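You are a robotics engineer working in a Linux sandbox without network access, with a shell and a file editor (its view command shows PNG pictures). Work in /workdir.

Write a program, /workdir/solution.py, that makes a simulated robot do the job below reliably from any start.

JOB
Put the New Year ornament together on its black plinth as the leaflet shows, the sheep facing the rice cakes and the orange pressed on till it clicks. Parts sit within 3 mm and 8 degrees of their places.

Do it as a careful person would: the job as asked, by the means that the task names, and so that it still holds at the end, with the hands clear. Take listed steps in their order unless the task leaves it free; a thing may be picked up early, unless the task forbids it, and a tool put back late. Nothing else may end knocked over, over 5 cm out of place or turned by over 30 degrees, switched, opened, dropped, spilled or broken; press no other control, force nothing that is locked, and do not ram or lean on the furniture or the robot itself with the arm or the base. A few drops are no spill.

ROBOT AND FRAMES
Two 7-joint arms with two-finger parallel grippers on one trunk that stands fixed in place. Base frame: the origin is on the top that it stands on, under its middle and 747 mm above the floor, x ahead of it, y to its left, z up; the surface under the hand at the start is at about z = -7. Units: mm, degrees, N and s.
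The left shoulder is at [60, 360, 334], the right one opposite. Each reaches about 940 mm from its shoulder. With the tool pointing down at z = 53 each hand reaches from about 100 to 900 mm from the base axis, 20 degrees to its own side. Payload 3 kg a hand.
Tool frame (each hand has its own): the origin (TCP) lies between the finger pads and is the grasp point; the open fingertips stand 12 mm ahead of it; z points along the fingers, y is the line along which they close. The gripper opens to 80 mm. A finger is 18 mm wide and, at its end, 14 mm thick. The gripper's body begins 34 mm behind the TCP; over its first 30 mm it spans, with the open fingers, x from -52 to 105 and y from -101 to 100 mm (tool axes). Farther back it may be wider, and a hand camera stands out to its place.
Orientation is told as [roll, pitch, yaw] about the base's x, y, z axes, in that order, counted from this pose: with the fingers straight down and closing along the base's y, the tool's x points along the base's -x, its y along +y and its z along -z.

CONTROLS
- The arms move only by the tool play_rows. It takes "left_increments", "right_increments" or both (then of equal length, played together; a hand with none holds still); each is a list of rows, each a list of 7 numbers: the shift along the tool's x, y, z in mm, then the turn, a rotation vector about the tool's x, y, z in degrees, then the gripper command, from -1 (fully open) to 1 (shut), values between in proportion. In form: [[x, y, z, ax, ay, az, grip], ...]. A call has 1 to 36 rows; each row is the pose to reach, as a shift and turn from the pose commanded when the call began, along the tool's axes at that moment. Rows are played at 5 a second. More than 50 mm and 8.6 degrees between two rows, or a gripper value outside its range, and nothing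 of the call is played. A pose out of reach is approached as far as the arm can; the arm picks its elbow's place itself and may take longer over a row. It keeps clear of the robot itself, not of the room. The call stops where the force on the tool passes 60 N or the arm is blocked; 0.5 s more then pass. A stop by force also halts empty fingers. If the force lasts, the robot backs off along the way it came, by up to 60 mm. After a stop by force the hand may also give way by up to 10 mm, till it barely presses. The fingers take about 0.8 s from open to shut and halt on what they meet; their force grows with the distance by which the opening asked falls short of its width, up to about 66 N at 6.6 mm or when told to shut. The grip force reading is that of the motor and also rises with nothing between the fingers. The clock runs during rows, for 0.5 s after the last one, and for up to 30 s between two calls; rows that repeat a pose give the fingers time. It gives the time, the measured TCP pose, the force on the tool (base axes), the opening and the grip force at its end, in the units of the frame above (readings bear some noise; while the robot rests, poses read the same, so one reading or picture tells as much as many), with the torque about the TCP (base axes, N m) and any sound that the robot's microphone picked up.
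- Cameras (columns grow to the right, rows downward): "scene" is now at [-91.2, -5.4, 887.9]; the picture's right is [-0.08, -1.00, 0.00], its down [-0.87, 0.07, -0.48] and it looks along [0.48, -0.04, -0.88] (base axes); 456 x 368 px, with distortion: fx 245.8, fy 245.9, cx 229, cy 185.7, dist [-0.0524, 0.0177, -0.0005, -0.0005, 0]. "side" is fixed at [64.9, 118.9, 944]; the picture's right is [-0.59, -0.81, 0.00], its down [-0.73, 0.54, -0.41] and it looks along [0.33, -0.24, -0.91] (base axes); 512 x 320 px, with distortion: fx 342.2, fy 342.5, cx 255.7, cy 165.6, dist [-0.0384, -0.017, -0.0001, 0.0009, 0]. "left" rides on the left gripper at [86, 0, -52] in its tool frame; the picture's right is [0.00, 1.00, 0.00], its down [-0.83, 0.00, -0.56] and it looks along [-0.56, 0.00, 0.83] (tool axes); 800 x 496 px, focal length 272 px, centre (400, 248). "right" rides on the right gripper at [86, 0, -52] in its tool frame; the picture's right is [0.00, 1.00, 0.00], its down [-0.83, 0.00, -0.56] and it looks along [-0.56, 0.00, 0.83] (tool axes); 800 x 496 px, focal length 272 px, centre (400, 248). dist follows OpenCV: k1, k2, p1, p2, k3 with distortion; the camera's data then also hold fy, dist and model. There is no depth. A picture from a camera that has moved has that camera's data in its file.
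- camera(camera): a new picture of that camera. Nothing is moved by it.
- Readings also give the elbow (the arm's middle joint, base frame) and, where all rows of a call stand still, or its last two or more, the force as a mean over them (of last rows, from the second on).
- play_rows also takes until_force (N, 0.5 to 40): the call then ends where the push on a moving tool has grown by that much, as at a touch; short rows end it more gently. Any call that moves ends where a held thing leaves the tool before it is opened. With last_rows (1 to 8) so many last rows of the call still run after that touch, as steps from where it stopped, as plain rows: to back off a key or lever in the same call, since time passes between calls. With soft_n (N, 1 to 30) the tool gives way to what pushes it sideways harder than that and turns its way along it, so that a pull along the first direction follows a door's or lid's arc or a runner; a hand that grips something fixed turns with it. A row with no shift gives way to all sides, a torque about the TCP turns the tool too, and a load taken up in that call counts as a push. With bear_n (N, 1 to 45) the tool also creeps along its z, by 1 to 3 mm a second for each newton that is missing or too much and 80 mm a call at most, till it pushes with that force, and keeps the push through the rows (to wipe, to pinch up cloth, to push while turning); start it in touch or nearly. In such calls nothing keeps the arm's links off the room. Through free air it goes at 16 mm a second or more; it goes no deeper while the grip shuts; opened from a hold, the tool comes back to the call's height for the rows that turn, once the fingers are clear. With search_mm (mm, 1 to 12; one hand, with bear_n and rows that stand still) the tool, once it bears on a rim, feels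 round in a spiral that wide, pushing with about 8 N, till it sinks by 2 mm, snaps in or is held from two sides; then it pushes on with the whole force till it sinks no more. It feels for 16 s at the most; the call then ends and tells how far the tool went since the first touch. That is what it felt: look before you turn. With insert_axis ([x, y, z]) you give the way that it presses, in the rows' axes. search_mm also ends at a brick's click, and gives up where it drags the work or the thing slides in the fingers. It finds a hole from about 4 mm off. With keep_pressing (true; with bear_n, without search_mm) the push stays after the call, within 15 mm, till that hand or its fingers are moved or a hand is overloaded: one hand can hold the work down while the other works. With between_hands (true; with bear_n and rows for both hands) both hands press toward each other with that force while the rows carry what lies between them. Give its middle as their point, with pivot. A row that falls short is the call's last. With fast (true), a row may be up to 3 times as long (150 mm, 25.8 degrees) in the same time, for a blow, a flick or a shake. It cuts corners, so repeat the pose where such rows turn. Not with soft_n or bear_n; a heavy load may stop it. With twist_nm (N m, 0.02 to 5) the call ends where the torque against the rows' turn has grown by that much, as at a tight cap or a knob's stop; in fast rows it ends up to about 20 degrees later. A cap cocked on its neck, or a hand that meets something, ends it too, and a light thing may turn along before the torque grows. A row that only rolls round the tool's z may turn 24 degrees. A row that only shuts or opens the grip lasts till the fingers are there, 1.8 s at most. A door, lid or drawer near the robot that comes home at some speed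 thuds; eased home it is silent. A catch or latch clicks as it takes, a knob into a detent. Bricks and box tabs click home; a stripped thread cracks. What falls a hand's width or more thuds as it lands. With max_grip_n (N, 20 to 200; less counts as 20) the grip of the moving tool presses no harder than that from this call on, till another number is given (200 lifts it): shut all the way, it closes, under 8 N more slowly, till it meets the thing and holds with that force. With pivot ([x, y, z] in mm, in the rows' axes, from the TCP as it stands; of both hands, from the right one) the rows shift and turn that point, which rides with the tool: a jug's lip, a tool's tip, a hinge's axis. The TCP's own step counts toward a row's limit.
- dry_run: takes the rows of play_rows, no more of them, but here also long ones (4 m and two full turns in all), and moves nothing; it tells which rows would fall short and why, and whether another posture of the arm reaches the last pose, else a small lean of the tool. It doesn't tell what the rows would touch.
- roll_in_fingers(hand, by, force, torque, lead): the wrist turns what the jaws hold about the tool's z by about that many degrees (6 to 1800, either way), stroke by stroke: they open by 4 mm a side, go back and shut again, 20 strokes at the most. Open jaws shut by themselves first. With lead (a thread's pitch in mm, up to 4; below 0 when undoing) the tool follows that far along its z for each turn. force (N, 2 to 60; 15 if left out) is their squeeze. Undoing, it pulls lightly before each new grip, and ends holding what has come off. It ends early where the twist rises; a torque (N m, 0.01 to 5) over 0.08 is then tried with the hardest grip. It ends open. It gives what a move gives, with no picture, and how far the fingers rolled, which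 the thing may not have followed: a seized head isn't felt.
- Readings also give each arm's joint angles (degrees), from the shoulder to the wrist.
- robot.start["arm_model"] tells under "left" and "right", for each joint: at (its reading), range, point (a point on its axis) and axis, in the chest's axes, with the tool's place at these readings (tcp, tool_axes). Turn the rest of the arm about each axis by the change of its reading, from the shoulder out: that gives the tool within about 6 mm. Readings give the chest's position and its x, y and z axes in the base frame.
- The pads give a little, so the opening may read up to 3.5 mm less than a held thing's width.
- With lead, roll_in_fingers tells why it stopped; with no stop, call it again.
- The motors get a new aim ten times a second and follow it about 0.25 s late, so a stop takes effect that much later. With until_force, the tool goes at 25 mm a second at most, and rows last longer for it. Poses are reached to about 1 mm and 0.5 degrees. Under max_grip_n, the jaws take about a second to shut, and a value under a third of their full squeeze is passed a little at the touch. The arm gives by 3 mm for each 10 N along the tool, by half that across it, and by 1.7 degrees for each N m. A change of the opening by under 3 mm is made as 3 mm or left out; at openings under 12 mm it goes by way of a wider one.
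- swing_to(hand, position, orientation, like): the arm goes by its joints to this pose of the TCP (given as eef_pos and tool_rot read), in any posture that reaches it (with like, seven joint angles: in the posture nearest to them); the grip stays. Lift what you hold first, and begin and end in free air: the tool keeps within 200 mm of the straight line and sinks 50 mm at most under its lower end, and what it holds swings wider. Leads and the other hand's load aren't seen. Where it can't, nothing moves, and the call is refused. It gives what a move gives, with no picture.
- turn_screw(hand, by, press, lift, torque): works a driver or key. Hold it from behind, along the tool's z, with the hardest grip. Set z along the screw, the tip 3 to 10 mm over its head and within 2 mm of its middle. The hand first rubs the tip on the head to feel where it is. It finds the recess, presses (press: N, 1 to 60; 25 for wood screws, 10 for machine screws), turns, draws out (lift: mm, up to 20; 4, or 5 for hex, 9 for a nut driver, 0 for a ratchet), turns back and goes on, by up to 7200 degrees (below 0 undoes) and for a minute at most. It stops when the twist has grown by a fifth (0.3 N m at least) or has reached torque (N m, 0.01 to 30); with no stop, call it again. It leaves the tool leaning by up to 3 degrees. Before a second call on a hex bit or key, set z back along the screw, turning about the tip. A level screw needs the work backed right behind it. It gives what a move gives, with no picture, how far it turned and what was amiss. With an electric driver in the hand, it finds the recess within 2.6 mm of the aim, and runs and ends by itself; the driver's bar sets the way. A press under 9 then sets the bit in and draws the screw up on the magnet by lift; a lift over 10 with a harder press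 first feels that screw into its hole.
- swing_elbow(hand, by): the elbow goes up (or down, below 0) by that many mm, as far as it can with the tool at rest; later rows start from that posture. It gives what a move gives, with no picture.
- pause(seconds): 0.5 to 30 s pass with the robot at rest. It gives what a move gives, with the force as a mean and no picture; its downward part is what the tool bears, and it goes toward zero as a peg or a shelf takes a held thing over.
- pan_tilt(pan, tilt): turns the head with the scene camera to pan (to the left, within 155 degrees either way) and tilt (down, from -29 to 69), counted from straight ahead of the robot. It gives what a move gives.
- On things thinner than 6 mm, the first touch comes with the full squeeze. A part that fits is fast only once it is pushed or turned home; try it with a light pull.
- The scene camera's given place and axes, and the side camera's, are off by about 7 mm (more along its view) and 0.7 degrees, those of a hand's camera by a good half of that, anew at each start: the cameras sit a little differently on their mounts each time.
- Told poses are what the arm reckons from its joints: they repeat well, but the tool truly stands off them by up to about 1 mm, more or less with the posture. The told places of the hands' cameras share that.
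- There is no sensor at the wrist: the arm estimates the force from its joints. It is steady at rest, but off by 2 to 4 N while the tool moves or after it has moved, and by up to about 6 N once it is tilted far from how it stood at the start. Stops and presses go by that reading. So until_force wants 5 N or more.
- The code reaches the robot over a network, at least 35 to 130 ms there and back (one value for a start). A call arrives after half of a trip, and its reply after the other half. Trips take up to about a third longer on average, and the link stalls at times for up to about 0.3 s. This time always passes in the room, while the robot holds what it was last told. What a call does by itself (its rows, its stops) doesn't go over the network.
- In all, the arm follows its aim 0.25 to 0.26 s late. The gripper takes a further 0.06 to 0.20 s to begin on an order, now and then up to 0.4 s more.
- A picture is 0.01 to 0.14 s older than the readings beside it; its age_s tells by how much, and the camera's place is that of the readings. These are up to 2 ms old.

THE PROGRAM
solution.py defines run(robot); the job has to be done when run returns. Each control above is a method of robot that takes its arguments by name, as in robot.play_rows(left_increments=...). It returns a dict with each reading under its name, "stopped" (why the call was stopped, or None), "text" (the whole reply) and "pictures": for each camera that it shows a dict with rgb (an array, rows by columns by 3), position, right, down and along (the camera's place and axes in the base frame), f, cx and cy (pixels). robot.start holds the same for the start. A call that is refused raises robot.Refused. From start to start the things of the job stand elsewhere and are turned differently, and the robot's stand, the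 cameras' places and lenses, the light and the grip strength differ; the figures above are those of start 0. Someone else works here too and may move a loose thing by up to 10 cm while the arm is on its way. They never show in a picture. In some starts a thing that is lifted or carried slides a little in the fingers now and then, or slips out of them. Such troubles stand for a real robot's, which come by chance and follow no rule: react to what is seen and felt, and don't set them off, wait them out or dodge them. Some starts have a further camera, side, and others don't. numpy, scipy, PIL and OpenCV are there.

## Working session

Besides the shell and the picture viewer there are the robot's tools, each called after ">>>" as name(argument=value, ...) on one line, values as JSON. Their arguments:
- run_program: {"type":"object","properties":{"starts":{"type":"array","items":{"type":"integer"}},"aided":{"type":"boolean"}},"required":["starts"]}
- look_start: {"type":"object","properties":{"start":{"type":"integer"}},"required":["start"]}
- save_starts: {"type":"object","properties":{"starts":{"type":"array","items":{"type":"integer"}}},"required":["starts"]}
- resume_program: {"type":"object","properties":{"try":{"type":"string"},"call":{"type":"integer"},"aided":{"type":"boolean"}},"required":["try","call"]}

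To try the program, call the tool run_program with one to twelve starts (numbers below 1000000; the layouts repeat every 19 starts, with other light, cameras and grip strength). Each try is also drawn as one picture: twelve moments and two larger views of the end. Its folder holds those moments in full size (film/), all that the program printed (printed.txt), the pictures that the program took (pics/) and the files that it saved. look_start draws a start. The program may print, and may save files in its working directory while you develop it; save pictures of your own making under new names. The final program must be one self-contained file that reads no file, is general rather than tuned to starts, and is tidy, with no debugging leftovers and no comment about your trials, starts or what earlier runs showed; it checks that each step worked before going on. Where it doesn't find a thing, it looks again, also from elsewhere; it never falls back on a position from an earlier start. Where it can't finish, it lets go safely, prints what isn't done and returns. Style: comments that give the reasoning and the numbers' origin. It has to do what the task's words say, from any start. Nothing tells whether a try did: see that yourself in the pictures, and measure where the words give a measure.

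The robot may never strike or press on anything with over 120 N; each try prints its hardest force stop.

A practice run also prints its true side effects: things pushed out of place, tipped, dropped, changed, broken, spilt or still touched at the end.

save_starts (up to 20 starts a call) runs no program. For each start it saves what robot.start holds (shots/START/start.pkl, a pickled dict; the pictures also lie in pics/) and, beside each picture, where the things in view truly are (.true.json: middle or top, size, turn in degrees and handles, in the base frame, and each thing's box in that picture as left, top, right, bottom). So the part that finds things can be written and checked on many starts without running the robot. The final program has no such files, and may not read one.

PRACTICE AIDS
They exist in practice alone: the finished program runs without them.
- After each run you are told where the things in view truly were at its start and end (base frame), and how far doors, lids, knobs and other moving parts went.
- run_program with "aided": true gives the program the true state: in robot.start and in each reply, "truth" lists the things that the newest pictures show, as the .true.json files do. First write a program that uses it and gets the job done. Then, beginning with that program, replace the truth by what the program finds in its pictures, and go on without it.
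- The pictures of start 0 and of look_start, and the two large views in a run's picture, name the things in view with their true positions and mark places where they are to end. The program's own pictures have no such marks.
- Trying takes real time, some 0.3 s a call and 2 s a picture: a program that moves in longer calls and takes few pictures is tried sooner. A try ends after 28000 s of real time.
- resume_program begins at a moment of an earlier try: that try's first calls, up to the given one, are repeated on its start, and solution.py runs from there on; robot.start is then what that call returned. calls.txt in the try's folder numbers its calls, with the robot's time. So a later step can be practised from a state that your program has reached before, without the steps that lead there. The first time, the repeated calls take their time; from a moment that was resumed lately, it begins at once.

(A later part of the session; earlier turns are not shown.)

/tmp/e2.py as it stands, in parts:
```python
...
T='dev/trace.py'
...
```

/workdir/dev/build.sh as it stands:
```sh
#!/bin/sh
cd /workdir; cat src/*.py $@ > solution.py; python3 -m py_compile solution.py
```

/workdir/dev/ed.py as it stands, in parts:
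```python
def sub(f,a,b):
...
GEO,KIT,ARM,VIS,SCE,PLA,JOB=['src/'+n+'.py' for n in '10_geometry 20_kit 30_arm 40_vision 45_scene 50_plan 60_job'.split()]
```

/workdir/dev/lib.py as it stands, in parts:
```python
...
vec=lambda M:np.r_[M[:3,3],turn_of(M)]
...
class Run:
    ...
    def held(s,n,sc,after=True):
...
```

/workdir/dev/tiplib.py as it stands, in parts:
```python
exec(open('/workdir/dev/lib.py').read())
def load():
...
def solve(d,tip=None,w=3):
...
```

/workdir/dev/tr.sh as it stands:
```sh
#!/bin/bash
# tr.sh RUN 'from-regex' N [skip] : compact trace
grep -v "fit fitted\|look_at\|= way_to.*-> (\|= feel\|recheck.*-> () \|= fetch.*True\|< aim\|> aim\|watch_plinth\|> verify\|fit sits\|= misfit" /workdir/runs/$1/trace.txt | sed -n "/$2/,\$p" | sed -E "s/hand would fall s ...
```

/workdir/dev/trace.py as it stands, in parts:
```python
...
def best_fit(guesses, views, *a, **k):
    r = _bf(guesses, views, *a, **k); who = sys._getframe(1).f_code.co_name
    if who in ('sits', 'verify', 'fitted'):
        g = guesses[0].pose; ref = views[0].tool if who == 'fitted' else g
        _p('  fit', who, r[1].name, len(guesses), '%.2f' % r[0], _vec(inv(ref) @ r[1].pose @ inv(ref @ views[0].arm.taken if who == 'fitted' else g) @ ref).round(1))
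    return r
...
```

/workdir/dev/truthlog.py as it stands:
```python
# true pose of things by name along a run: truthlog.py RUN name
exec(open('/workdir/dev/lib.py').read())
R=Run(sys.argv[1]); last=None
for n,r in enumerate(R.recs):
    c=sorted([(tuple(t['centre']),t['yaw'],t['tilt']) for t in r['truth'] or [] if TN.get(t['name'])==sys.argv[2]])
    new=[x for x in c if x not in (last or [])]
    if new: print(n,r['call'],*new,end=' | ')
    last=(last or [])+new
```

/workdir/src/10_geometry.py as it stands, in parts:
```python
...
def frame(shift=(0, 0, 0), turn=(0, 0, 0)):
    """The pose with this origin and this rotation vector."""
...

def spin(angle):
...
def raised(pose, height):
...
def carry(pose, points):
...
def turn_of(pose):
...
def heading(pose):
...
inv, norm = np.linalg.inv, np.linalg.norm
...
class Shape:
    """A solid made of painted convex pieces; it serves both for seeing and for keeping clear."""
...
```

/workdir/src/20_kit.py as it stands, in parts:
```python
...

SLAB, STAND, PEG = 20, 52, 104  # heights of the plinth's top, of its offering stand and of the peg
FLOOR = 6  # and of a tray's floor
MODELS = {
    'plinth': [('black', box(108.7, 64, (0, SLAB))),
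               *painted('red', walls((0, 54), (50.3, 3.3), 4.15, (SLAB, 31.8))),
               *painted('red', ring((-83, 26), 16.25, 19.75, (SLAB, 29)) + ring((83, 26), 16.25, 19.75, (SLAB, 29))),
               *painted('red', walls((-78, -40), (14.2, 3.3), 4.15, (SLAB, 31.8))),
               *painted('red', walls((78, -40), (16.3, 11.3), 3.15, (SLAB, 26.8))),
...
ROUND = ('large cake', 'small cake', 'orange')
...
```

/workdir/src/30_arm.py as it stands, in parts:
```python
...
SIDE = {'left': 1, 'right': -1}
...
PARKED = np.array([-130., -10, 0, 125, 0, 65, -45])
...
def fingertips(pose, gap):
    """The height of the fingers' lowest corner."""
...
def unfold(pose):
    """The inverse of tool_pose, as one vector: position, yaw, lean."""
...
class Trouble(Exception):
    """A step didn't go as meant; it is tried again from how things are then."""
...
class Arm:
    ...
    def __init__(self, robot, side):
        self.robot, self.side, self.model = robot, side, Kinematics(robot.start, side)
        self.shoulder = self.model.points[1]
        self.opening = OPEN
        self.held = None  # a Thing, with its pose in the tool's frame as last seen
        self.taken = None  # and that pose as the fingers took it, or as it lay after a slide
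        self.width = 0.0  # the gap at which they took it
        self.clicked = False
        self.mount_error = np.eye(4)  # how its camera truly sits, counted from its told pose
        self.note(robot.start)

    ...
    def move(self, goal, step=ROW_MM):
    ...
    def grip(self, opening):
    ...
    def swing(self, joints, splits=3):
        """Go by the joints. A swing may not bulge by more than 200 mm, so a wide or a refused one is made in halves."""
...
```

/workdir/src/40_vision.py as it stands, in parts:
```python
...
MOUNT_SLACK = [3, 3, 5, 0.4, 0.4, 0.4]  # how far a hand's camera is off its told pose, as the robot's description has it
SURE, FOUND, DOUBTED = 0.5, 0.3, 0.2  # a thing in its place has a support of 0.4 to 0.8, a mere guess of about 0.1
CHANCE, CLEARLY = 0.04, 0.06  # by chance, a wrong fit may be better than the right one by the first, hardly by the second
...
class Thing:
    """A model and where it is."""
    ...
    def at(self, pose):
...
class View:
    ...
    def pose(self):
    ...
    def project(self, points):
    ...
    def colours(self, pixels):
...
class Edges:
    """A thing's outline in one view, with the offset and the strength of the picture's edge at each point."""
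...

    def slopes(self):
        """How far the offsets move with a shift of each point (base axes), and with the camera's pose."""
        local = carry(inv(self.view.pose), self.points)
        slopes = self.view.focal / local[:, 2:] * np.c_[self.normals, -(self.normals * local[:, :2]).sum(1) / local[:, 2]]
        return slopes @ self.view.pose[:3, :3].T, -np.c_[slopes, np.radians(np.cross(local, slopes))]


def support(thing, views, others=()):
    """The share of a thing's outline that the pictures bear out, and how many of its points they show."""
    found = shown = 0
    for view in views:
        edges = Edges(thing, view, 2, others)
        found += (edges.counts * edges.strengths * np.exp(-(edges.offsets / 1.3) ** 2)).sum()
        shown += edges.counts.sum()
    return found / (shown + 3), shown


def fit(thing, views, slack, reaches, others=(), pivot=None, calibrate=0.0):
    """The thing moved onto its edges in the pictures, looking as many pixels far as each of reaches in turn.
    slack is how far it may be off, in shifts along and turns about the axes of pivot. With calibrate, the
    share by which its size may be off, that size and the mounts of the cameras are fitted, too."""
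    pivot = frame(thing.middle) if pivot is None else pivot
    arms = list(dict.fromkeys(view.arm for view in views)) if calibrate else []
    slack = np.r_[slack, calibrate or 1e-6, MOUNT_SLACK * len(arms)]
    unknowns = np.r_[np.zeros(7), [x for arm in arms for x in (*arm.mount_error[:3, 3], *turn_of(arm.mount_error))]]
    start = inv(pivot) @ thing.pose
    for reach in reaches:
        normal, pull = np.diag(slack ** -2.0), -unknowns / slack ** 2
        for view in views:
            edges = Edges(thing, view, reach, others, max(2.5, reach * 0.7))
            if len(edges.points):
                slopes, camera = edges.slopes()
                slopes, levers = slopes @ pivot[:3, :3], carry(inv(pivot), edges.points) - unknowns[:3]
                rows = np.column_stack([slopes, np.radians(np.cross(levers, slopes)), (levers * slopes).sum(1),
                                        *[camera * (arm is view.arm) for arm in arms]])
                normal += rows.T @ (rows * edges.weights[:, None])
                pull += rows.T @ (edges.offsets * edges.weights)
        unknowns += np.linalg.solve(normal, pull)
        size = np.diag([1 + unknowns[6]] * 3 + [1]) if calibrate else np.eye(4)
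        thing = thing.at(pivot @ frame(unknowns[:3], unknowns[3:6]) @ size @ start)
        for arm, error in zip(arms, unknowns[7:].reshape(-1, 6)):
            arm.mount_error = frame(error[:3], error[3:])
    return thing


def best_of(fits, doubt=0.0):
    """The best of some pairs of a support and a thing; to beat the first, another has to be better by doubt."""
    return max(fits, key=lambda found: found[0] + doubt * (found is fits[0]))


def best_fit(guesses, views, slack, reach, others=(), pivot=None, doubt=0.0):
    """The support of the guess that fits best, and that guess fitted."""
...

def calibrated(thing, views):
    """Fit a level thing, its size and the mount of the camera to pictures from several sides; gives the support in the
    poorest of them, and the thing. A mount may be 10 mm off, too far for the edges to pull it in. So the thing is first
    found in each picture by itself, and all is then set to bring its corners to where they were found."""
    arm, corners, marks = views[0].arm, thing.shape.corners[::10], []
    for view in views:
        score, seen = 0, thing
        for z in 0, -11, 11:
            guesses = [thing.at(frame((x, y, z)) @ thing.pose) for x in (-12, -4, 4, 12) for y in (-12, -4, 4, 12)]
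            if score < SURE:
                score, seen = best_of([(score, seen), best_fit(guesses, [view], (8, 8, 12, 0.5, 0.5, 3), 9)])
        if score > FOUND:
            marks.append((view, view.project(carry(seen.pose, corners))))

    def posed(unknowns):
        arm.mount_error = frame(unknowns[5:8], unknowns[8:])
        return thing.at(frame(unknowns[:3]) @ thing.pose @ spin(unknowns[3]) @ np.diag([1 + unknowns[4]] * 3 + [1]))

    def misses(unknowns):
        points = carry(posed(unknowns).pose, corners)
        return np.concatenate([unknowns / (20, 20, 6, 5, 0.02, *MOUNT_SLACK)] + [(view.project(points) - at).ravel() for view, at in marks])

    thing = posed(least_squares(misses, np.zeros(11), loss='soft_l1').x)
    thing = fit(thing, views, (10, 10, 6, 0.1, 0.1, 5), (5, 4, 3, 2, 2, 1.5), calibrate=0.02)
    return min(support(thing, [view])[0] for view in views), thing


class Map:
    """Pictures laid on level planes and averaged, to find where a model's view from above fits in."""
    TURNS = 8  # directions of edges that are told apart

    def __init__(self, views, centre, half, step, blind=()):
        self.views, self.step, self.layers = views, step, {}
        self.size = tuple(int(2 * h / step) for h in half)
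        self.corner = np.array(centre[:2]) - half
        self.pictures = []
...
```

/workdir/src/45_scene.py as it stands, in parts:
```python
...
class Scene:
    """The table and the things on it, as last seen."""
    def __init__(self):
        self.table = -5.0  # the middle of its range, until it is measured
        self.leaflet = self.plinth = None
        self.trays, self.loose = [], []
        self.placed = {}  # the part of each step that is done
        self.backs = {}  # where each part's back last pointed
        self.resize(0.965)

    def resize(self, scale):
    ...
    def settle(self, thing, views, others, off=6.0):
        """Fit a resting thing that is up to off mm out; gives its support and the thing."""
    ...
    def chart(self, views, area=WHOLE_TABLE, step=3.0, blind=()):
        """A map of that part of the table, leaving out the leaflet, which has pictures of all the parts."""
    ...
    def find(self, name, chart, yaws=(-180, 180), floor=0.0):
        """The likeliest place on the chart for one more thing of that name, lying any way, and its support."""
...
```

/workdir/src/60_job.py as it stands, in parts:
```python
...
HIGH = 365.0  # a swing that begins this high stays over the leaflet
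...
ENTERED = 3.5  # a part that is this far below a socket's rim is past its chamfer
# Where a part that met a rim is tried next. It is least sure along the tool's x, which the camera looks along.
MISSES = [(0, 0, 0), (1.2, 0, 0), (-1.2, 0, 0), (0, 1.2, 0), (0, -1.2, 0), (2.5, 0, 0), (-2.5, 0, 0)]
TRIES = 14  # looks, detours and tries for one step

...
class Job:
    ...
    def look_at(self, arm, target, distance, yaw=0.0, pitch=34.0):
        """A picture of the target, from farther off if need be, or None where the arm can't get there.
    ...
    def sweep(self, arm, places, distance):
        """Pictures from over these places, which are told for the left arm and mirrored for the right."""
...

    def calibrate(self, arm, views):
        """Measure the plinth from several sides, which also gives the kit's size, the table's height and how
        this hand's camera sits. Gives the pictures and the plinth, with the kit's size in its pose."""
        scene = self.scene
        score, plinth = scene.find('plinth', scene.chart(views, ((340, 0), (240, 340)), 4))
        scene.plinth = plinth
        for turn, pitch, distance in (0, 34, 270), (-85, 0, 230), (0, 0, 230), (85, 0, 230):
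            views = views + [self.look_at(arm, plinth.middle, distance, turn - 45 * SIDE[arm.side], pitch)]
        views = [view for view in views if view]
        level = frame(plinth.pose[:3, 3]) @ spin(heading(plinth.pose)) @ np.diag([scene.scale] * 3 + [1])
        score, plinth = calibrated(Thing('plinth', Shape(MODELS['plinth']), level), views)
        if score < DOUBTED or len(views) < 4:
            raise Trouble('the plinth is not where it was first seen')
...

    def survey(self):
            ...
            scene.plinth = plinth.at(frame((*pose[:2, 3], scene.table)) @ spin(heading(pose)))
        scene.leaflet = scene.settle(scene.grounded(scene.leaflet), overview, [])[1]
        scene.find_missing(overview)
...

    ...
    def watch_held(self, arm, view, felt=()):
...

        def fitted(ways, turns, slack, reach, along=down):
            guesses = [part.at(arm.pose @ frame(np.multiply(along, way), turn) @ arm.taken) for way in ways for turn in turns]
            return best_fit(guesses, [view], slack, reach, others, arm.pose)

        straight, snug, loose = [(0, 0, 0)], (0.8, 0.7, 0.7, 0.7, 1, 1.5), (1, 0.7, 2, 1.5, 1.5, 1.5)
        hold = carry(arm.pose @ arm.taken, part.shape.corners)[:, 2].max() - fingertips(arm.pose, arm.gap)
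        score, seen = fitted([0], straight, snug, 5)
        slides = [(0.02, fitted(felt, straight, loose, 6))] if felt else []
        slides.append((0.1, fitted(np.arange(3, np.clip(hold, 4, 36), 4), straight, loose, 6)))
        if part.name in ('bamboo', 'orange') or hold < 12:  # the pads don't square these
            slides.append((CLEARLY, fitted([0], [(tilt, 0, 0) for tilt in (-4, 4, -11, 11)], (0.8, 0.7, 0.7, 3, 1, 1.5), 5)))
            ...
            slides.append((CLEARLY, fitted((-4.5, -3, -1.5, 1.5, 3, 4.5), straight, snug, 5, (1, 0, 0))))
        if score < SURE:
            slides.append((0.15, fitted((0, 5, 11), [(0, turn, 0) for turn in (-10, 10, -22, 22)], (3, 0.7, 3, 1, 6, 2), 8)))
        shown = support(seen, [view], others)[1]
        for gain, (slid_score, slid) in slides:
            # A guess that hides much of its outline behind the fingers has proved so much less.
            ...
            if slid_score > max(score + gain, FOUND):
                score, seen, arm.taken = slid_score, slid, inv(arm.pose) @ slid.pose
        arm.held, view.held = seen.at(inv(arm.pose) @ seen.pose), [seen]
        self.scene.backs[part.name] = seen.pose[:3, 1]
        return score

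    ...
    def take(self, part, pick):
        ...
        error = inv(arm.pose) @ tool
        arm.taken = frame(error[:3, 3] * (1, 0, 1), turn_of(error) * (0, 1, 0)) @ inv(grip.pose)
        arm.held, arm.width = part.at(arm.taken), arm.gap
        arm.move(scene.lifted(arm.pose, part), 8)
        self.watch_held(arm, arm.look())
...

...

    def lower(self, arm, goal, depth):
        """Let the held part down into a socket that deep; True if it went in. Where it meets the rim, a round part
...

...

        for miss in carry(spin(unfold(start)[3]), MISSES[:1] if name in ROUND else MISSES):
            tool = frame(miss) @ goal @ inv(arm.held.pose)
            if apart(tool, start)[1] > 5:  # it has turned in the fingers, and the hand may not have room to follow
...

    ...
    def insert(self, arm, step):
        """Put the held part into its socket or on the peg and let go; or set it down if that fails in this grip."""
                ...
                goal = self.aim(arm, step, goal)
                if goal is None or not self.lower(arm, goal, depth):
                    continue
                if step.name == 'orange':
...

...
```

View /workdir/v/a.png

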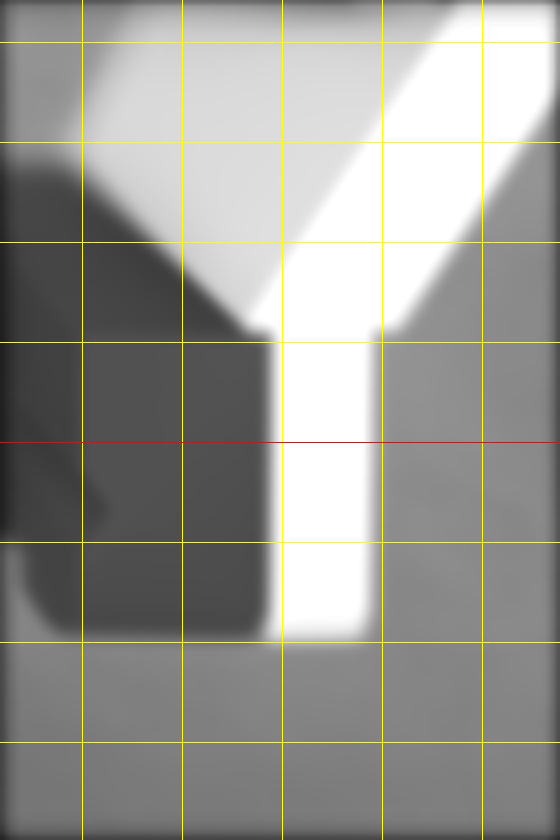

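```bash
cd /workdir && export OMP_NUM_THREADS=1 OPENBLAS_NUM_THREADS=1 && cp -r src src_v5 && cat dev/ed.py && python3 - <<'E'
import sys; sys.path.insert(0,'/workdir/dev')
from ed import *
def cut(f,a,b,new):
    s=open(f).read(); i=s.index(a); j=s.index(b,i); open(f,'w').write(s[:i]+new+s[j:])
import glob
V,S,J=[glob.glob('/workdir/src/%s*'%k)[0] for k in ('40','45','60')]
cut(V,'    def slopes(self):','def support(','''    def slopes(self):
        """How far the offsets move with a shift of each point along the base's axes."""
        local = carry(inv(self.view.pose), self.points)
        slopes = self.view.focal / local[:, 2:] * np.c_[self.normals, -(self.normals * local[:, :2]).sum(1) / local[:, 2]]
        return slopes @ self.view.pose[:3, :3].T


''')
cut(V,'def fit(thing','def best_of(','''def fit(thing, views, slack, reaches, others=(), pivot=None):
    """The thing moved onto its edges in the pictures, looking as many pixels far as each of reaches in turn.
    slack is how far it may be off, in shifts along and turns about the axes of pivot."""
    pivot, slack = frame(thing.middle) if pivot is None else pivot, np.array(slack, float)
    start, unknowns = inv(pivot) @ thing.pose, np.zeros(6)
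    for reach in reaches:
        normal, pull = np.diag(slack ** -2), -unknowns / slack ** 2
        for view in views:
            edges = Edges(thing, view, reach, others, max(2.5, reach * 0.7))
            if len(edges.points):
                slopes, levers = edges.slopes() @ pivot[:3, :3], carry(inv(pivot), edges.points) - unknowns[:3]
                rows = np.c_[slopes, np.radians(np.cross(levers, slopes))]
                normal += rows.T @ (rows * edges.weights[:, None])
                pull += rows.T @ (edges.offsets * edges.weights)
        unknowns += np.linalg.solve(normal, pull)
        thing = thing.at(pivot @ frame(unknowns[:3], unknowns[3:]) @ start)
    return thing


''')
cut(V,'def calibrated(','class Map:','''class Calibration:
    """The kit's scale, the table's height and how the cameras sit, from pictures of the plinth from several sides.
    The plinth is found in each picture by itself, and all is then set to bring its corners to where they were found."""

    def __init__(self):
        self.corners = Shape(MODELS['plinth']).corners[::10]
        self.marks = []  # for each hand, its pictures with the corners' pixels
        self.unknowns = np.array([USUAL_SCALE, USUAL_TABLE])  # then, for each hand: the plinth's x, y and yaw, and the mount's error

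    def plinth(self, unknowns):
        return Thing('plinth', Shape(MODELS['plinth'], unknowns[0]), frame((*unknowns[-9:-7], unknowns[1])) @ spin(unknowns[-7]))

    def sighted(self, plinth, view):
        """A mount may be 10 mm off, too far for the edges to pull the plinth in; so a poor fit is begun again from all round."""
        slack = 8, 8, 12, 0.7, 0.7, 3
        fits = [best_fit([plinth], [view], slack, 6)]
        for z in 0, -11, 11:
            if best_of(fits)[0] < SURE:
                guesses = [plinth.at(frame((x, y, z)) @ plinth.pose) for x in (-12, -4, 4, 12) for y in (-12, -4, 4, 12)]
                fits.append(best_fit(guesses, [view], slack, 9))
        return best_of(fits, CHANCE)

    def misses(self, unknowns, marks):
        misses = [(unknowns[:2] - (USUAL_SCALE, USUAL_TABLE)) / (0.03, 6)]
        for own, row in zip(marks, unknowns[2:].reshape(-1, 9)):
            points = carry(frame((*row[:2], unknowns[1])) @ spin(row[2]), self.corners * unknowns[0])
            misses.append(row[3:] / MOUNT_SLACK)
            for view, pixels in own:
                view.arm.mount_error = frame(row[3:6], row[6:])
                misses.append((view.project(points) - pixels).ravel())
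        return misses

    def add(self, views, pose):
        """Take in one hand's pictures of a plinth at about that pose. Gives the plinth, or None if they don't agree."""
        unknowns = np.r_[self.unknowns, pose[:2, 3], heading(pose), np.zeros(6)]
        for _ in range(3):
            plinth = self.plinth(unknowns)
            fits = [self.sighted(plinth, view) for view in views]
            marks = self.marks + [[(view, view.project(carry(seen.pose, self.corners * unknowns[0])))
                                   for view, (score, seen) in zip(views, fits) if score > DOUBTED]]
            unknowns = least_squares(lambda x: np.concatenate(self.misses(x, marks)), unknowns, loss='soft_l1', x_scale='jac').x
            misses = self.misses(unknowns, marks)[-len(views):]
        if len(marks[-1]) == len(views) > 3 and np.sqrt(np.square(misses).mean(1)).max() < 1:  # good ones miss by 0.2 pixels
            self.marks, self.unknowns = marks, unknowns
            return self.plinth(unknowns)


''')
sub(KIT,'''SLAB, STAND, PEG =''','''USUAL_SCALE, USUAL_TABLE = 0.965, -5.0  # the middles of the ranges of that scale and of the table's height
SLAB, STAND, PEG =''')
sub(SCE,"self.table = -5.0  # the middle of its range, until it is measured","self.table = USUAL_TABLE")
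sub(SCE,"self.resize(0.965)","self.resize(USUAL_SCALE)")
cut(J,'    def calibrate(self','        scene.leaflet = scene.settle(','''    def calibrate(self, arm, calibration):
        """Find the plinth with this hand's camera, and measure it from several sides."""
        scene = self.scene
        for attempt in range(5):
            arm.mount_error = np.eye(4)
            views = self.sweep(arm, [(370 - 25 * attempt, 200 - 25 * attempt), (370 - 25 * attempt, -30)], 400)
            scene.leaflet = scene.leaflet or scene.find('leaflet', scene.chart(views, ((450, 0), (350, 450)), 6), (-150, -30))[1]
            scene.plinth = scene.find('plinth', scene.chart(views, ((340, 0), (240, 340)), 4))[1]
            for turn, pitch, distance in (0, 34, 270), (-85, 0, 230), (0, 0, 230), (85, 0, 230):
                views.append(self.look_at(arm, scene.plinth.middle, distance, turn + (10 * attempt - 45) * SIDE[arm.side], pitch))
            plinth = calibration.add([view for view in views if view], scene.plinth.pose)
            if plinth:
                scene.resize(calibration.unknowns[0])
                scene.plinth, scene.table = plinth, plinth.pose[2, 3]
                return
        raise Trouble('the plinth was not found')

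    def survey(self):
        """Find the leaflet, the plinth and the parts."""
        scene, calibration, overview = self.scene, Calibration(), []
        for arm in self.arms:
            arm.move(raised(arm.pose, max(0, HIGH - arm.pose[2, 3])))
        for arm in self.arms:
            arm.swing(PARKED)
        for arm in self.arms:
            self.calibrate(arm, calibration)
            overview += self.sweep(arm, [(340, 30), (400, 200), (400, 380)], 300)
''')
E
cat > dev/caltest.py <<'E'
# caltest.py sigma RUN.. : calibrate again from recorded views, with a synthetic mount error
exec(open('/workdir/dev/tiplib.py').read())
rng=np.random.default_rng(len(sys.argv)); sig=float(sys.argv[1]); N={d.name:d for d in load()}; out={}
for d in sys.argv[2:]:
    R=Run(d); cal=Calibration(); sc=Scene(); sc.leaflet=R.scene(3).leaflet; T={}; t0=time.time(); K={}
    for side in SIDE:
        m=N.get(d.replace('_start','_')+'_'+side)
        if not m: continue
        views=[R.view(v['n']) for v in m.views]; arm=R.arms[side]; true=solve(m)[0]; K[side]=np.eye(4)
        if sig:
            e=frame(rng.normal(0,1,3)*(3,3,5)*sig,rng.normal(0,.3*sig,3)); K[side]=true@inv(e)
            for v in views: v.told=v.told@K[side]
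            true=e
        arm.mount_error=np.eye(4); T[side]=true
        s0,p=sc.find('plinth',sc.chart(views[:2],((340,0),(240,340)),4))
        p=cal.add(views,p.pose)
        if p: sc.resize(cal.unknowns[0]); sc.table=p.pose[2,3]
        else: print('FAILED',side)
    for s in T: out[d.replace('_start','_')+'_'+s]=K[s]@R.arms[s].mount_error
    print(d[4:],*[(vec(R.arms[s].mount_error)-vec(T[s])).round(1)[:3] for s in T],'%.3f %.1f'%(sc.scale-R.end['scale'],sc.table-R.end['table']),'%.2f'%max(np.sqrt(np.mean(x**2)) for x in cal.misses(cal.unknowns,cal.marks) if len(x)>9),round(time.time()-t0),flush=True)
pickle.dump(out,open('/tmp/cal_%s.pkl'%sys.argv[2],'wb'))
E
(timeout 570 python3 dev/caltest.py 1.5 $(ls runs | grep "^016\|^019_start2[4-7]") > /tmp/c1.txt 2>&1 &) ; timeout 570 python3 dev/caltest.py 1.5 $(ls runs | grep "^020") > /tmp/c2.txt 2>&1; cat /tmp/c1.txt /tmp/c2.txt
```

```text
def sub(f,a,b):
    f='/workdir/'+f; s=open(f).read(); assert s.count(a)==1,(f,a[:60],s.count(a)); open(f,'w').write(s.replace(a,b))
def between(f,a,b,new):
    f='/workdir/'+f; s=open(f).read(); i=s.index(a); j=s.index(b,i) if b else len(s); open(f,'w').write(s[:i]+new+s[j:])
GEO,KIT,ARM,VIS,SCE,PLA,JOB=['src/'+n+'.py' for n in '10_geometry 20_kit 30_arm 40_vision 45_scene 50_plan 60_job'.split()]
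start16 [-0.4  0.1  0.1] [-0.1 -0.7  1. ] -0.001 -0.3 0.23 60
start17 [ 0.1 -0.3 -0.4] [-0.2 -0.5  0.5] 0.001 -0.2 0.20 48
start18 [-0.1 -1.  -0.4] [ 0.2 -0.   0.6] -0.000 -0.3 0.26 23
start19 [-0.   0.5 -0.4] [-0.  -0.2  0.3] -0.000 -0.2 0.40 61
start20 [ 0.2 -0.6 -0.4] [0.2 0.2 0.1] 0.000 -0.1 0.23 73
start21 [ 0.  -0.6  0.5] [ 0.1 -0.1 -0.5] -0.000 -0.0 0.36 98
start22 [-0.1 -0.1 -0.8] [-0.2 -0.2  0.9] 0.001 -0.2 0.19 69
start23 [-0.1 -0.6 -0.4] [-0.1 -0.5  0.8] -0.000 -0.1 0.30 40
start24 [ 0.2 -0.4 -0.9] [-0.1 -0.3  0.4] 0.001 -0.1 0.25 28
start25 [ 0.2  0.2 -0.1] [ 0.  -0.4  0.1] -0.001 0.2 0.50 32
start26 [-0.3 -0.6  1. ] [-0.   0.6 -0.9] 0.002 -0.3 0.39 49
start30 [-0.  -0.3 -0.6] [ 0.2  0.7 -0.5] 0.001 0.1 0.20 50
start31 [-0.1  0.3 -0.1] [ 0.1  0.1 -0.2] 0.000 0.0 0.23 47
start32 [-0.2 -0.3 -0.8] [ 0.  -0.   0.2] 0.001 0.0 0.23 27
start33 [-0.2 -0.4  0.4] [-0.4  0.2 -0.1] -0.001 0.2 0.37 53
start34 [ 0.3  0.1 -0.2] [-0.1 -0.1  0.6] -0.000 0.0 0.23 76
start35 [ 0.1 -0.  -0.1] -0.031 -3.2 0.15 27
start36 [-0.2 -0.6 -0.3] [-0.1 -0.4  1.3] -0.000 -0.2 0.23 41
start37 [ 0.1 -0.5  0.2] [ 0.3 -0.9  0.2] -0.002 -0.9 0.25 28
start38 [ 0.4 -0.   0.7] [ 0.2  0.1 -0.4] -0.000 0.1 0.26 52
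start39 [ 0.2 -0.3 -0.1] [-0.2 -0.2  0.2] 0.002 -0.2 0.30 55
start40 [ 0.1  0.9 -0.4] [-0.  -0.9  0.5] 0.000 2.2 0.31 34
```

```bash
cd /workdir && export OMP_NUM_THREADS=1 OPENBLAS_NUM_THREADS=1 && cat > dev/tipscatter.py <<'E'
# scatter of the fingertips under the calibrations saved by caltest
exec(open('/workdir/dev/tiplib.py').read())
C={}
for f in glob.glob('/tmp/cal_*.pkl'): C.update(pickle.load(open(f,'rb')))
S=[d for d in load() if d.name in C]
def rect(d,sgn):
    Y,Z=np.meshgrid(np.arange(-4,24,.2),np.arange(-22,20,.2))
    P=np.stack([np.full(Y.shape,8.8),sgn*(Y+d.gap/2),Z],-1)
    return cv2.GaussianBlur(d.view.colours(d.view.project(P)).mean(2),(0,0),1.5)
def feat(im):
    im=np.log(im+15); g=np.hypot(cv2.Sobel(im,-1,1,0),cv2.Sobel(im,-1,0,1)); return cv2.GaussianBlur(g,(0,0),1)
for how,get in ('new',lambda d:C[d.name]),('single',lambda d:solve(d)[0]):
  for d in S: d.arm.mount_error=get(d); d.im=[rect(d,s) for s in (1,-1)]; d.o=np.zeros((2,2))
  for it in range(3):
    ref=np.mean([cv2.warpAffine(feat(im),np.float32([[1,0,-o[0]],[0,1,-o[1]]]),im.shape[::-1]) for d in S for im,o in zip(d.im,d.o)],0)
    for d in S:
        d.o=[]
        for im in d.im:
            m=cv2.matchTemplate(feat(im),ref[25:-25,35:-20],cv2.TM_CCOEFF_NORMED); m=cv2.resize(m,None,fx=5,fy=5,interpolation=cv2.INTER_CUBIC); x,y=cv2.minMaxLoc(m)[3]; d.o.append(((x-2)/5-35,(y-2)/5-25))
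        d.o=np.array(d.o)
  A=np.array([[(d.o[0,0]-d.o[1,0])*.1,(d.o[0,0]+d.o[1,0])*.1,d.o[:,1].mean()*.2] for d in S])
  print(how,len(S),'y shift, spread, z shift',A.mean(0),A.std(0),np.abs(A-A.mean(0)).max(0))
E
python3 dev/tipscatter.py
```

```text
new 23 y shift, spread, z shift [-0.04 -0.06  0.01] [0.39 0.23 0.53] [0.98 0.44 1.15]
single 23 y shift, spread, z shift [-0.06 -0.03 -0.11] [0.35 0.26 0.5 ] [0.84 0.57 1.57]
```

```bash
cd /workdir && python3 - <<'E'
import sys; sys.path.insert(0,'/workdir/dev')
from ed import *
sub(VIS,"def sighted(self, plinth, view):","def sighted(self, plinth, view, good):")
sub(VIS,"            if best_of(fits)[0] < SURE:\n                guesses = [plinth","            if best_of(fits)[0] < good:\n                guesses = [plinth")
sub(VIS,"        for _ in range(3):\n            plinth = self.plinth","        for good in SURE, FOUND, FOUND:\n            plinth = self.plinth")
sub(VIS,"self.sighted(plinth, view) for","self.sighted(plinth, view, good) for")
E
W=170 dev/tr.sh 020_start39 '> do small cake' 45; python3 dev/truthlog.py 020_start39 'small cake'
```

```text
 239 128 > do small cake
 244 129 > take small cake[ 308.1 -135.6 3.5 -0.2 -0.4 177 ] Pick(right [ 42 -30 0 137 0 73 90.] grip[ 0 0 13.9 0 0 0 0 ] w43.5)
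 248 129 settle small cake (view57) 0.78 [-0.39 0.01 -0.47 0.03 -0.04 0.65]
 250 129 settle small cake (view57, view58) 0.76 [-0.34 -0.22 0.06 0.02 -0.03 1.84]
 252 129 play r 9 [-0.2 0.2 25.6 -0.1 0.1 -0.2 -0.4] uf8.0 | pos [308.7, -135.4, 16.6] F [1.0, -1.3, 1.9] gap 55.6 0.0 | 
 253 129 play r 2 [ 0 0 0 0 0 0 1.] {} | pos [308.7, -135.3, 16.7] F [1.3, -1.4, 1.9] gap 42.3 26.9 | 
 255 129 = watch_held right view59 -> 0.53 [-0.15 -0.07 13.32 0.03 0.16 0.73 0 ]
 255 129 > insert right small cake
 259 130 = watch_held right view60 -> 0.32 [ 0.04 0.3 13.43 0.08 -0.11 -0.06 0 ]
 260 130 = bring right [24] -> [ 227.6 82.6 72.1 -161.8 0 0 0 ] 
 261 130 = watch_held right view61 -> 0.40 [ -3.82 0.17 17.28 0.59 -0.29 -22.97 0 ]
 266 131 = watch_held right view62 -> 0.19 [ -3.82 0.18 16.88 0.66 -0.31 -22.69 0 ]
 267 131 = bring right [24] -> [227.7 82.6 71.7 -11.9 0 0 0 ] 
 268 132 = watch_held right view63 -> 0.16 [ -3.77 0.16 17.11 0.56 -0.27 -22.86 0 ]
 269 132 play r 5 [ 7.7 0.1 18.1 -0.2 0.1 -0.1 1 ] uf8.0 | pos [231.6, 82.0, 123.0] F [-0.1, -1.7, 0.7] gap 42.3 27.2 | 
 270 132 = watch_held right view64 -> 0.20 [ -3.77 0.03 16.96 0.73 -0.37 -22.84 0 ]
 270 133 > lower right [227.5 82.7 71.8 -11.7 0 0 0 ] 28.66
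 274 133 play r 17 [12.4 0.5 29.6 0.1 0.1 0.2 1 ] uf8.0 | pos [231.4, 81.8, 107.4] F [0.8, -2.4, 0.5] gap 42.3 26.4 | TOUCH 
 275 133 = watch_held right view65 -> 0.21 [ -3.77 0 16.96 0.68 -0.35 -22.85 0 ]
 276 133 play r 11 [ 8.4 0.3 20 0 0 0 1 ] uf18 | pos [231.5, 81.8, 107.3] F [0.4, -2.0, 0.2] gap 42.1 27.3 | TOUCH 
 276 133 < lower -> True 
 277 133 play r 2 [ 0 0 0 0 0 0 -0.3] {} | pos [230.4, 82.6, 107.3] F [0.2, -1.6, -0.5] gap 53.3 0.1 | 
 294 136 fit verify small cake 30 0.70 [ 0.4 0.6 23.2 19.6 -11.1 -2.4]
 294 136 ! verify the small cake does not sit in its place
 294 136 ! insert the small cake does not sit in its place
 294 136 > look_round
 309 137 > take small cake[227 82.9 95 23.7 10.8 104.2] Pick(right [ 62 -30 0 137 0 73 -104.] grip[ 0 0 13.9 0 0 0 0 ] w43.5)
 312 137 settle small cake (view74) 0.77 [-0.07 -0.04 -0.03 -0.27 -0.4 -0.34]
 314 137 settle small cake (view74, view75) 0.74 [-0.09 -0.06 0.08 -0.19 -0.3 -0.9 ]
 316 137 play r 9 [-0.1 -0.4 25 0 0.2 -0.4 -0.4] uf8.0 | pos [232.3, 81.8, 107.6] F [0.9, -2.0, 0.2] gap 56.0 0.0 | 
 317 137 play r 2 [0 0 0 0 0 0 1.] {} | pos [232.1, 81.5, 107.3] F [0.9, -2.5, 0.3] gap 41.9 26.6 | 
 319 138 = watch_held right view76 -> 0.42 [-0.04 0.03 13.53 0.02 0.12 0.56 0 ]
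 319 138 > insert right small cake
 323 138 = watch_held right view77 -> 0.33 [-0.33 0.01 13.63 -0.1 0 0.18 0 ]
 324 138 = bring right [24] -> [ 227.6 82.7 71.8 -161.8 0 0 0 ] 
 325 139 = watch_held right view78 -> 0.33 [-0.4 0.38 13.48 0.04 0.03 0.39 0 ]
 326 139 play r 5 [ 0.1 0.3 19.3 -0.3 -0.1 -0.2 1 ] uf8.0 | pos [227.8, 83.0, 120.0] F [0.3, -1.8, -0.7] gap 41.9 26.7 | 
 327 139 = watch_held right view79 -> 0.33 [-0.24 0.07 13.63 -0.02 -0.04 0.4 0 ]
 327 140 > lower right [ 227.8 82.8 71.6 -161.8 0 0 0 ] 28.66
 331 140 play r 17 [0 0 32.2 -0.2 -0.4 -0.2 1 ] uf8.0 | pos [227.5, 83.0, 85.4] F [-1.1, -0.9, 3.0] gap 41.9 26.5 | 
 331 140 < lower -> True 
 332 140 play r 2 [ 0 0 0 0 0 0 -0.3] {} | pos [227.7, 82.8, 84.0] F [-0.4, 0.3, -0.4] gap 52.9 0.0 | 
 334 140 > do orange
 339 142 > take orange[326.6 207.6 -2.4 0 0.1 -9.1] Pick(right [ 63 -30 0 137 0 73 -33.] grip[ -1.3 0 16.7 0 0 -15 0 ] w29.6)
 343 142 settle orange (view82) 0.64 [ 0.1 0.91 -0.1 0.05 0 -1.24]
0 11 ((308.0, -135.0, 13.0), -84.0, 0) | 59 255 ((308.0, -135.0, 43.0), -84.0, 0) | 60 259 ((227.0, 84.0, 154.0), -19.0, 1) | 61 261 ((227.0, 82.0, 135.0), -19.0, 1) | 62 266 ((231.0, 82.0, 156.0), 129.0, 23) | 63 268 ((230.0, 82.0, 140.0), 129.0, 23) | 64 270 ((230.0, 82.0, 119.0), 129.0, 23) | 65 275 ((230.0, 82.0, 104.0), 129.0, 23) | 66 279 ((230.0, 82.0, 104.0), 129.0, 22) | 76 319 ((230.0, 82.0, 169.0), 129.0, 22) | 77 323 ((227.0, 82.0, 152.0), -15.0, 1) | 78 325 ((228.0, 83.0, 135.0), -15.0, 1) | 79 327 ((228.0, 83.0, 116.0), -15.0, 1) | 80 334 ((228.0, 83.0, 81.0), -15.0, 0) | 
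```

```bash
cd /workdir && grep -n "taken" src/*.py dev/trace.py dev/heldtest.py dev/mkresume.py | cut -c1-170 && python3 - <<'E'
import sys; sys.path.insert(0,'/workdir/dev')
from ed import *
sub(ARM,"""        self.taken = None  # and that pose as the fingers took it, or as it lay after a slide
""","""        self.holds = []  # and that pose as the fingers took it, and as it lay after each slide
""")
sub(JOB,"""        def fitted(ways, turns, slack, reach, along=down):
            guesses = [part.at(arm.pose @ frame(np.multiply(along, way), turn) @ arm.taken) for way in ways for turn in turns]
""","""        def fitted(ways, turns, slack, reach, along=down, hold=arm.holds[-1]):
            guesses = [part.at(arm.pose @ frame(np.multiply(along, way), turn) @ hold) for way in ways for turn in turns]
""")
sub(JOB,"""        hold = carry(arm.pose @ arm.taken, part.shape.corners)[:, 2].max() - fingertips(arm.pose, arm.gap)
""","""        room = carry(arm.pose @ arm.holds[-1], part.shape.corners)[:, 2].max() - fingertips(arm.pose, arm.gap)
""")
sub(JOB,"""        slides.append((0.1, fitted(np.arange(3, np.clip(hold, 4, 36), 4), straight, loose, 6)))
        if part.name in ('bamboo', 'orange') or hold < 12:""","""        slides += [(CHANCE, fitted([0], straight, snug, 5, hold=hold)) for hold in arm.holds[-3:-1]]  # in case a slide was none
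        slides.append((0.1, fitted(np.arange(3, np.clip(room, 4, 36), 4), straight, loose, 6)))
        if part.name in ('bamboo', 'orange') or room < 12:""")
sub(JOB,"""        if score < SURE:
            slides.append((0.15, fitted((0, 5, 11), [(0, turn, 0) for turn in (-10, 10, -22, 22)], (3, 0.7, 3, 1, 6, 2), 8)))
""","""        if score < SURE:
            turns = [(0, turn, 0) for turn in (-10, 10, -22, 22)]
            slides.append((max(0.15, 0.45 - score), fitted((0, 5, 11), turns, (3, 0.7, 3, 1, 6, 2), 8)))
""")
sub(JOB,"""        shown = support(seen, [view], others)[1]
        for gain""","""        unmoved, shown = seen, support(seen, [view], others)[1]
        for gain""")
sub(JOB,"""                score, seen, arm.taken = slid_score, slid, inv(arm.pose) @ slid.pose
        arm.held, view.held = seen.at(inv(arm.pose) @ seen.pose), [seen]
""","""                score, seen = slid_score, slid
        arm.held, view.held = seen.at(inv(arm.pose) @ seen.pose), [seen]
        if seen is not unmoved:
            arm.holds.append(arm.held.pose)
""")
sub(JOB,"""        arm.taken = frame(error[:3, 3] * (1, 0, 1), turn_of(error) * (0, 1, 0)) @ inv(grip.pose)
        arm.held, arm.width = part.at(arm.taken), arm.gap
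""","""        arm.holds = [frame(error[:3, 3] * (1, 0, 1), turn_of(error) * (0, 1, 0)) @ inv(grip.pose)]
        arm.held, arm.width = part.at(arm.holds[0]), arm.gap
""")
sub(JOB,"""# Where a part that met a rim is tried next. It is least sure along the tool's x, which the camera looks along.
MISSES = [(0, 0, 0), (1.2, 0, 0), (-1.2, 0, 0), (0, 1.2, 0), (0, -1.2, 0), (2.5, 0, 0), (-2.5, 0, 0)]
""","""# Where a part that met a rim is tried next, round by round. It is least sure along the tool's x, which the camera looks along.
MISSES = [[(0, 0), (1.2, 0), (-1.2, 0), (0, 1.2), (0, -1.2), (2.5, 0), (-2.5, 0)],
          [(0, 0), (2, 1.3), (-2, -1.3), (2, -1.3), (-2, 1.3)],
          [(0, 0), (4, 0), (-4, 0), (0, 2.4), (0, -2.4)]]
""")
sub(JOB,"    def lower(self, arm, goal, depth):","    def lower(self, arm, goal, depth, misses=MISSES[0]):")
sub(JOB,"""        for miss in carry(spin(unfold(start)[3]), MISSES[:1] if name in ROUND else MISSES):
            tool = frame(miss) @ goal""","""        for x, y in misses[:1] if name in ROUND else misses:
            tool = frame(carry(spin(unfold(start)[3]), (x, y, 0))) @ goal""")
sub(JOB,"""        for _ in range(3):
            goal = self.bring""","""        for misses in MISSES:
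            goal = self.bring""")
sub(JOB,"not self.lower(arm, goal, depth):\n                    continue","not self.lower(arm, goal, depth, misses):\n                    continue")
E
sed -i 's/views\[0\].arm.taken/views[0].arm.holds[-1]/' dev/trace.py; cat dev/heldtest.py; cat dev/mkresume.py
```

```text
src/20_kit.py:77:# Poses that a part may be mistaken for: a bamboo's three canes look much alike, and so do a round part's two ends.
src/30_arm.py:10:# The hand in the tool frame, from the robot's description and from pictures taken by the other hand.
src/30_arm.py:181:        self.taken = None  # and that pose as the fingers took it, or as it lay after a slide
src/45_scene.py:96:        """Like settle. But an edge may be taken for its neighbour, so a poor fit is begun again from all round."""
src/45_scene.py:107:        """Like settle, for the best of the poses that the thing may have been mistaken for and its own."""
src/45_scene.py:118:        taken = [o.middle for o in others if (o.name in RESTS) == (name in RESTS)]
src/45_scene.py:125:                       if all(norm(t.middle - middle) > 18 for middle in taken) and all(t.distance(o) > -7 for o in solids)]
src/60_job.py:14:    """Whether these measures, taken together, put a step's part well within the job's 3 mm and 8 degrees of its seat.
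src/60_job.py:188:            guesses = [part.at(arm.pose @ frame(np.multiply(along, way), turn) @ arm.taken) for way in ways for turn in turns]
src/60_job.py:192:        hold = carry(arm.pose @ arm.taken, part.shape.corners)[:, 2].max() - fingertips(arm.pose, arm.gap)
src/60_job.py:207:                score, seen, arm.taken = slid_score, slid, inv(arm.pose) @ slid.pose
src/60_job.py:233:        """A picture of the ornament, taken that many degrees round from its front."""
src/60_job.py:293:        arm.taken = frame(error[:3, 3] * (1, 0, 1), turn_of(error) * (0, 1, 0)) @ inv(grip.pose)
src/60_job.py:294:        arm.held, arm.width = part.at(arm.taken), arm.gap
src/60_job.py:470:        """Do the next thing that a step needs: find its part, make it fit to be taken, put it in, or press it home."""
src/60_job.py:489:        """One step of the leaflet, taken up again from how things are after any mishap."""
dev/trace.py:87:        _p('  fit', who, r[1].name, len(guesses), '%.2f' % r[0], _vec(inv(ref) @ r[1].pose @ inv(ref @ views[0].arm.taken if who == 'fitted' else g) @ ref
dev/heldtest.py:12:            name=r['held'][0]; k=0; first=Thing(name,sc.shapes[name],r['held'][1]); held,taken=first,first.pose; arm.width=r['gap']
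dev/heldtest.py:15:        arm.held,arm.taken=held,taken; v=R.view(n); J=Job.__new__(Job); J.scene=sc
dev/heldtest.py:18:        held,taken=arm.held,arm.taken; arm.held=None
dev/mkresume.py:14:        if a.held: a.taken,a.width=a.held.pose,a.gap
# heldtest.py RUN.. : replays watch_held over every grasp; prints views where truth moved or the estimate is off
exec(open('/workdir/dev/lib.py').read())
import os
S=collections.defaultdict(list); t0=time.time()
for d in sys.argv[1:]:
    R=Run(d); name=None
    for n,r in enumerate(R.recs):
        if not r['held']: name=None; continue
        if not os.path.exists(f'runs/{d}/views/{n}.bin'): continue
        sc=R.scene(n); arm=R.arms[r['side']]
        if name is None:
            name=r['held'][0]; k=0; first=Thing(name,sc.shapes[name],r['held'][1]); held,taken=first,first.pose; arm.width=r['gap']
        k+=1
        if k>6: continue
        arm.held,arm.taken=held,taken; v=R.view(n); J=Job.__new__(Job); J.scene=sc
        try: s=J.watch_held(arm,v)
        except Trouble: s=-1
        held,taken=arm.held,arm.taken; arm.held=None
        c=[t for t in r['truth'] or [] if TN.get(t['name'])==name]
        if not c: continue
        t=min(c,key=lambda t:norm(np.array(t['centre'])-r['pose'][:3,3])); loc=carry(inv(r['pose']),t['centre'])
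        off=np.array((-3.3-first.shape.middle[0]/sc.scale,0,0))*sc.scale*(name=='sheep'); mid=lambda h:carry(h.pose,h.shape.middle+off)
        true,err=loc-mid(first),loc-mid(held); S[name].append((s,norm(err)))
        if norm(true)>3 or norm(err)>2.5 or s<0.25: print(d[2:],n,name,'score %.2f'%s,'true',true.round(1),'tilt',t['tilt'],'err',err.round(1),'est tilt %.0f'%angle_between((r['pose']@held.pose)[:3,2],UP),'gap',r['gap'],'BAD'*int(norm(err)>2.5))
for k,v in S.items(): v=np.array(v); print(k,len(v),'score pct',np.percentile(v[v[:,1]<2.5,0],[0,5,25,50]),'bad',(v[:,1]>2.5).sum())
print(time.time()-t0)
# mkresume.py RUN view : builds solution.py that goes on from just after that view (use resume_program with the printed call)
import sys,pickle,base64,subprocess
d,n=sys.argv[1],int(sys.argv[2]); recs,end=pickle.load(open(f'/workdir/runs/{d}/views.pkl','rb'))
st=recs[n+1]['state'] if len(sys.argv)>3 else recs[n]['state']; st['busy']=recs[n]['side']
open('/tmp/resume.py','w').write(open('/workdir/dev/trace.py').read()+'''
import base64
_st=pickle.loads(base64.b64decode(%r))
def _restore(j):
    st,sc=_st,j.scene; sc.table=st['table']; sc.resize(st['scale']); T=lambda d:d and Thing(d[0],sc.shapes[d[0]],d[1].copy())
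    sc.leaflet,sc.plinth=T(st['leaflet']),T(st['plinth']); sc.trays,sc.loose,pl=[[*map(T,st[k])] for k in ('trays','loose','placed')]
    sc.placed=dict(zip([STEPS[k] for k in st['steps']],pl)); j.clicked=5 in st['steps'] and 6 in st['steps']
    for a in j.arms:
        a.mount_error=st['mounts'][a.side]; h,a.opening=st['held'][a.side]; a.held=T(h)
        if a.held: a.taken,a.width=a.held.pose,a.gap
        if a.side==st['busy']: j.busy=a
Job.survey=_restore
_rinit=_Robot.__init__
def _ri(s,r):
    _rinit(s,r); s.start={**pickle.loads(base64.b64decode(%r)),**r.start}
_Robot.__init__=_ri
'''%(base64.b64encode(pickle.dumps(st)),base64.b64encode(pickle.dumps({'arm_model':pickle.load(open('/workdir/shots/0/start.pkl','rb'))['arm_model']}))))
subprocess.run(['/workdir/dev/build.sh','/tmp/resume.py'],cwd='/workdir'); print('call',recs[n]['call'])
```

```bash
cd /workdir && export OMP_NUM_THREADS=1 OPENBLAS_NUM_THREADS=1 && sed -i 's/held,taken=first,first.pose/held,taken=first,[first.pose]/; s/arm\.taken/arm.holds/g' dev/heldtest.py && sed -i 's/a.taken,a.width=a.held.pose/a.holds,a.width=[a.held.pose]/' dev/mkresume.py && python3 dev/heldtest.py 020_start39 020_start38 | cut -c1-150; dev/build.sh dev/trace.py; df -h /workdir | tail -1
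```

```text
0_start39 61 small cake score 0.22 true [ 0.9  0.1 -0. ] tilt 1 err [ 0.8  0.2 -0.2] est tilt 1 gap 42.3 
0_start39 86 orange score 0.22 true [ 0.4 -0.1  0.4] tilt 0 err [ 0.4 -0.   0.5] est tilt 0 gap 28.3 
0_start39 87 orange score 0.19 true [ 0.5  0.  -0.2] tilt 0 err [ 0.3  0.1 -0.1] est tilt 0 gap 28.3 
0_start38 38 bamboo score 0.68 true [-0.5 -0.2  5.8] tilt 1 err [ 1.4 -0.5  0.3] est tilt 0 gap 16.4 
0_start38 39 bamboo score 0.67 true [-0.9 -0.3  5.7] tilt 1 err [ 0.6 -0.5 -0.2] est tilt 1 gap 16.4 
0_start38 40 bamboo score 0.67 true [-0.2 -0.2  6.2] tilt 0 err [ 1.4 -0.3  0.4] est tilt 0 gap 16.4 
screen 8 score pct [0.5  0.51 0.52 0.56] bad 0
bamboo 19 score pct [0.47 0.5  0.57 0.66] bad 0
large cake 8 score pct [0.43 0.43 0.48 0.52] bad 0
small cake 14 score pct [0.22 0.28 0.33 0.39] bad 0
orange 8 score pct [0.19 0.2  0.28 0.42] bad 0
sign 10 score pct [0.6  0.66 0.77 0.81] bad 0
sheep 8 score pct [0.25 0.27 0.35 0.4 ] bad 0
37.73293375968933
/dev/vda        252G  6.5G   75G   8% /
```

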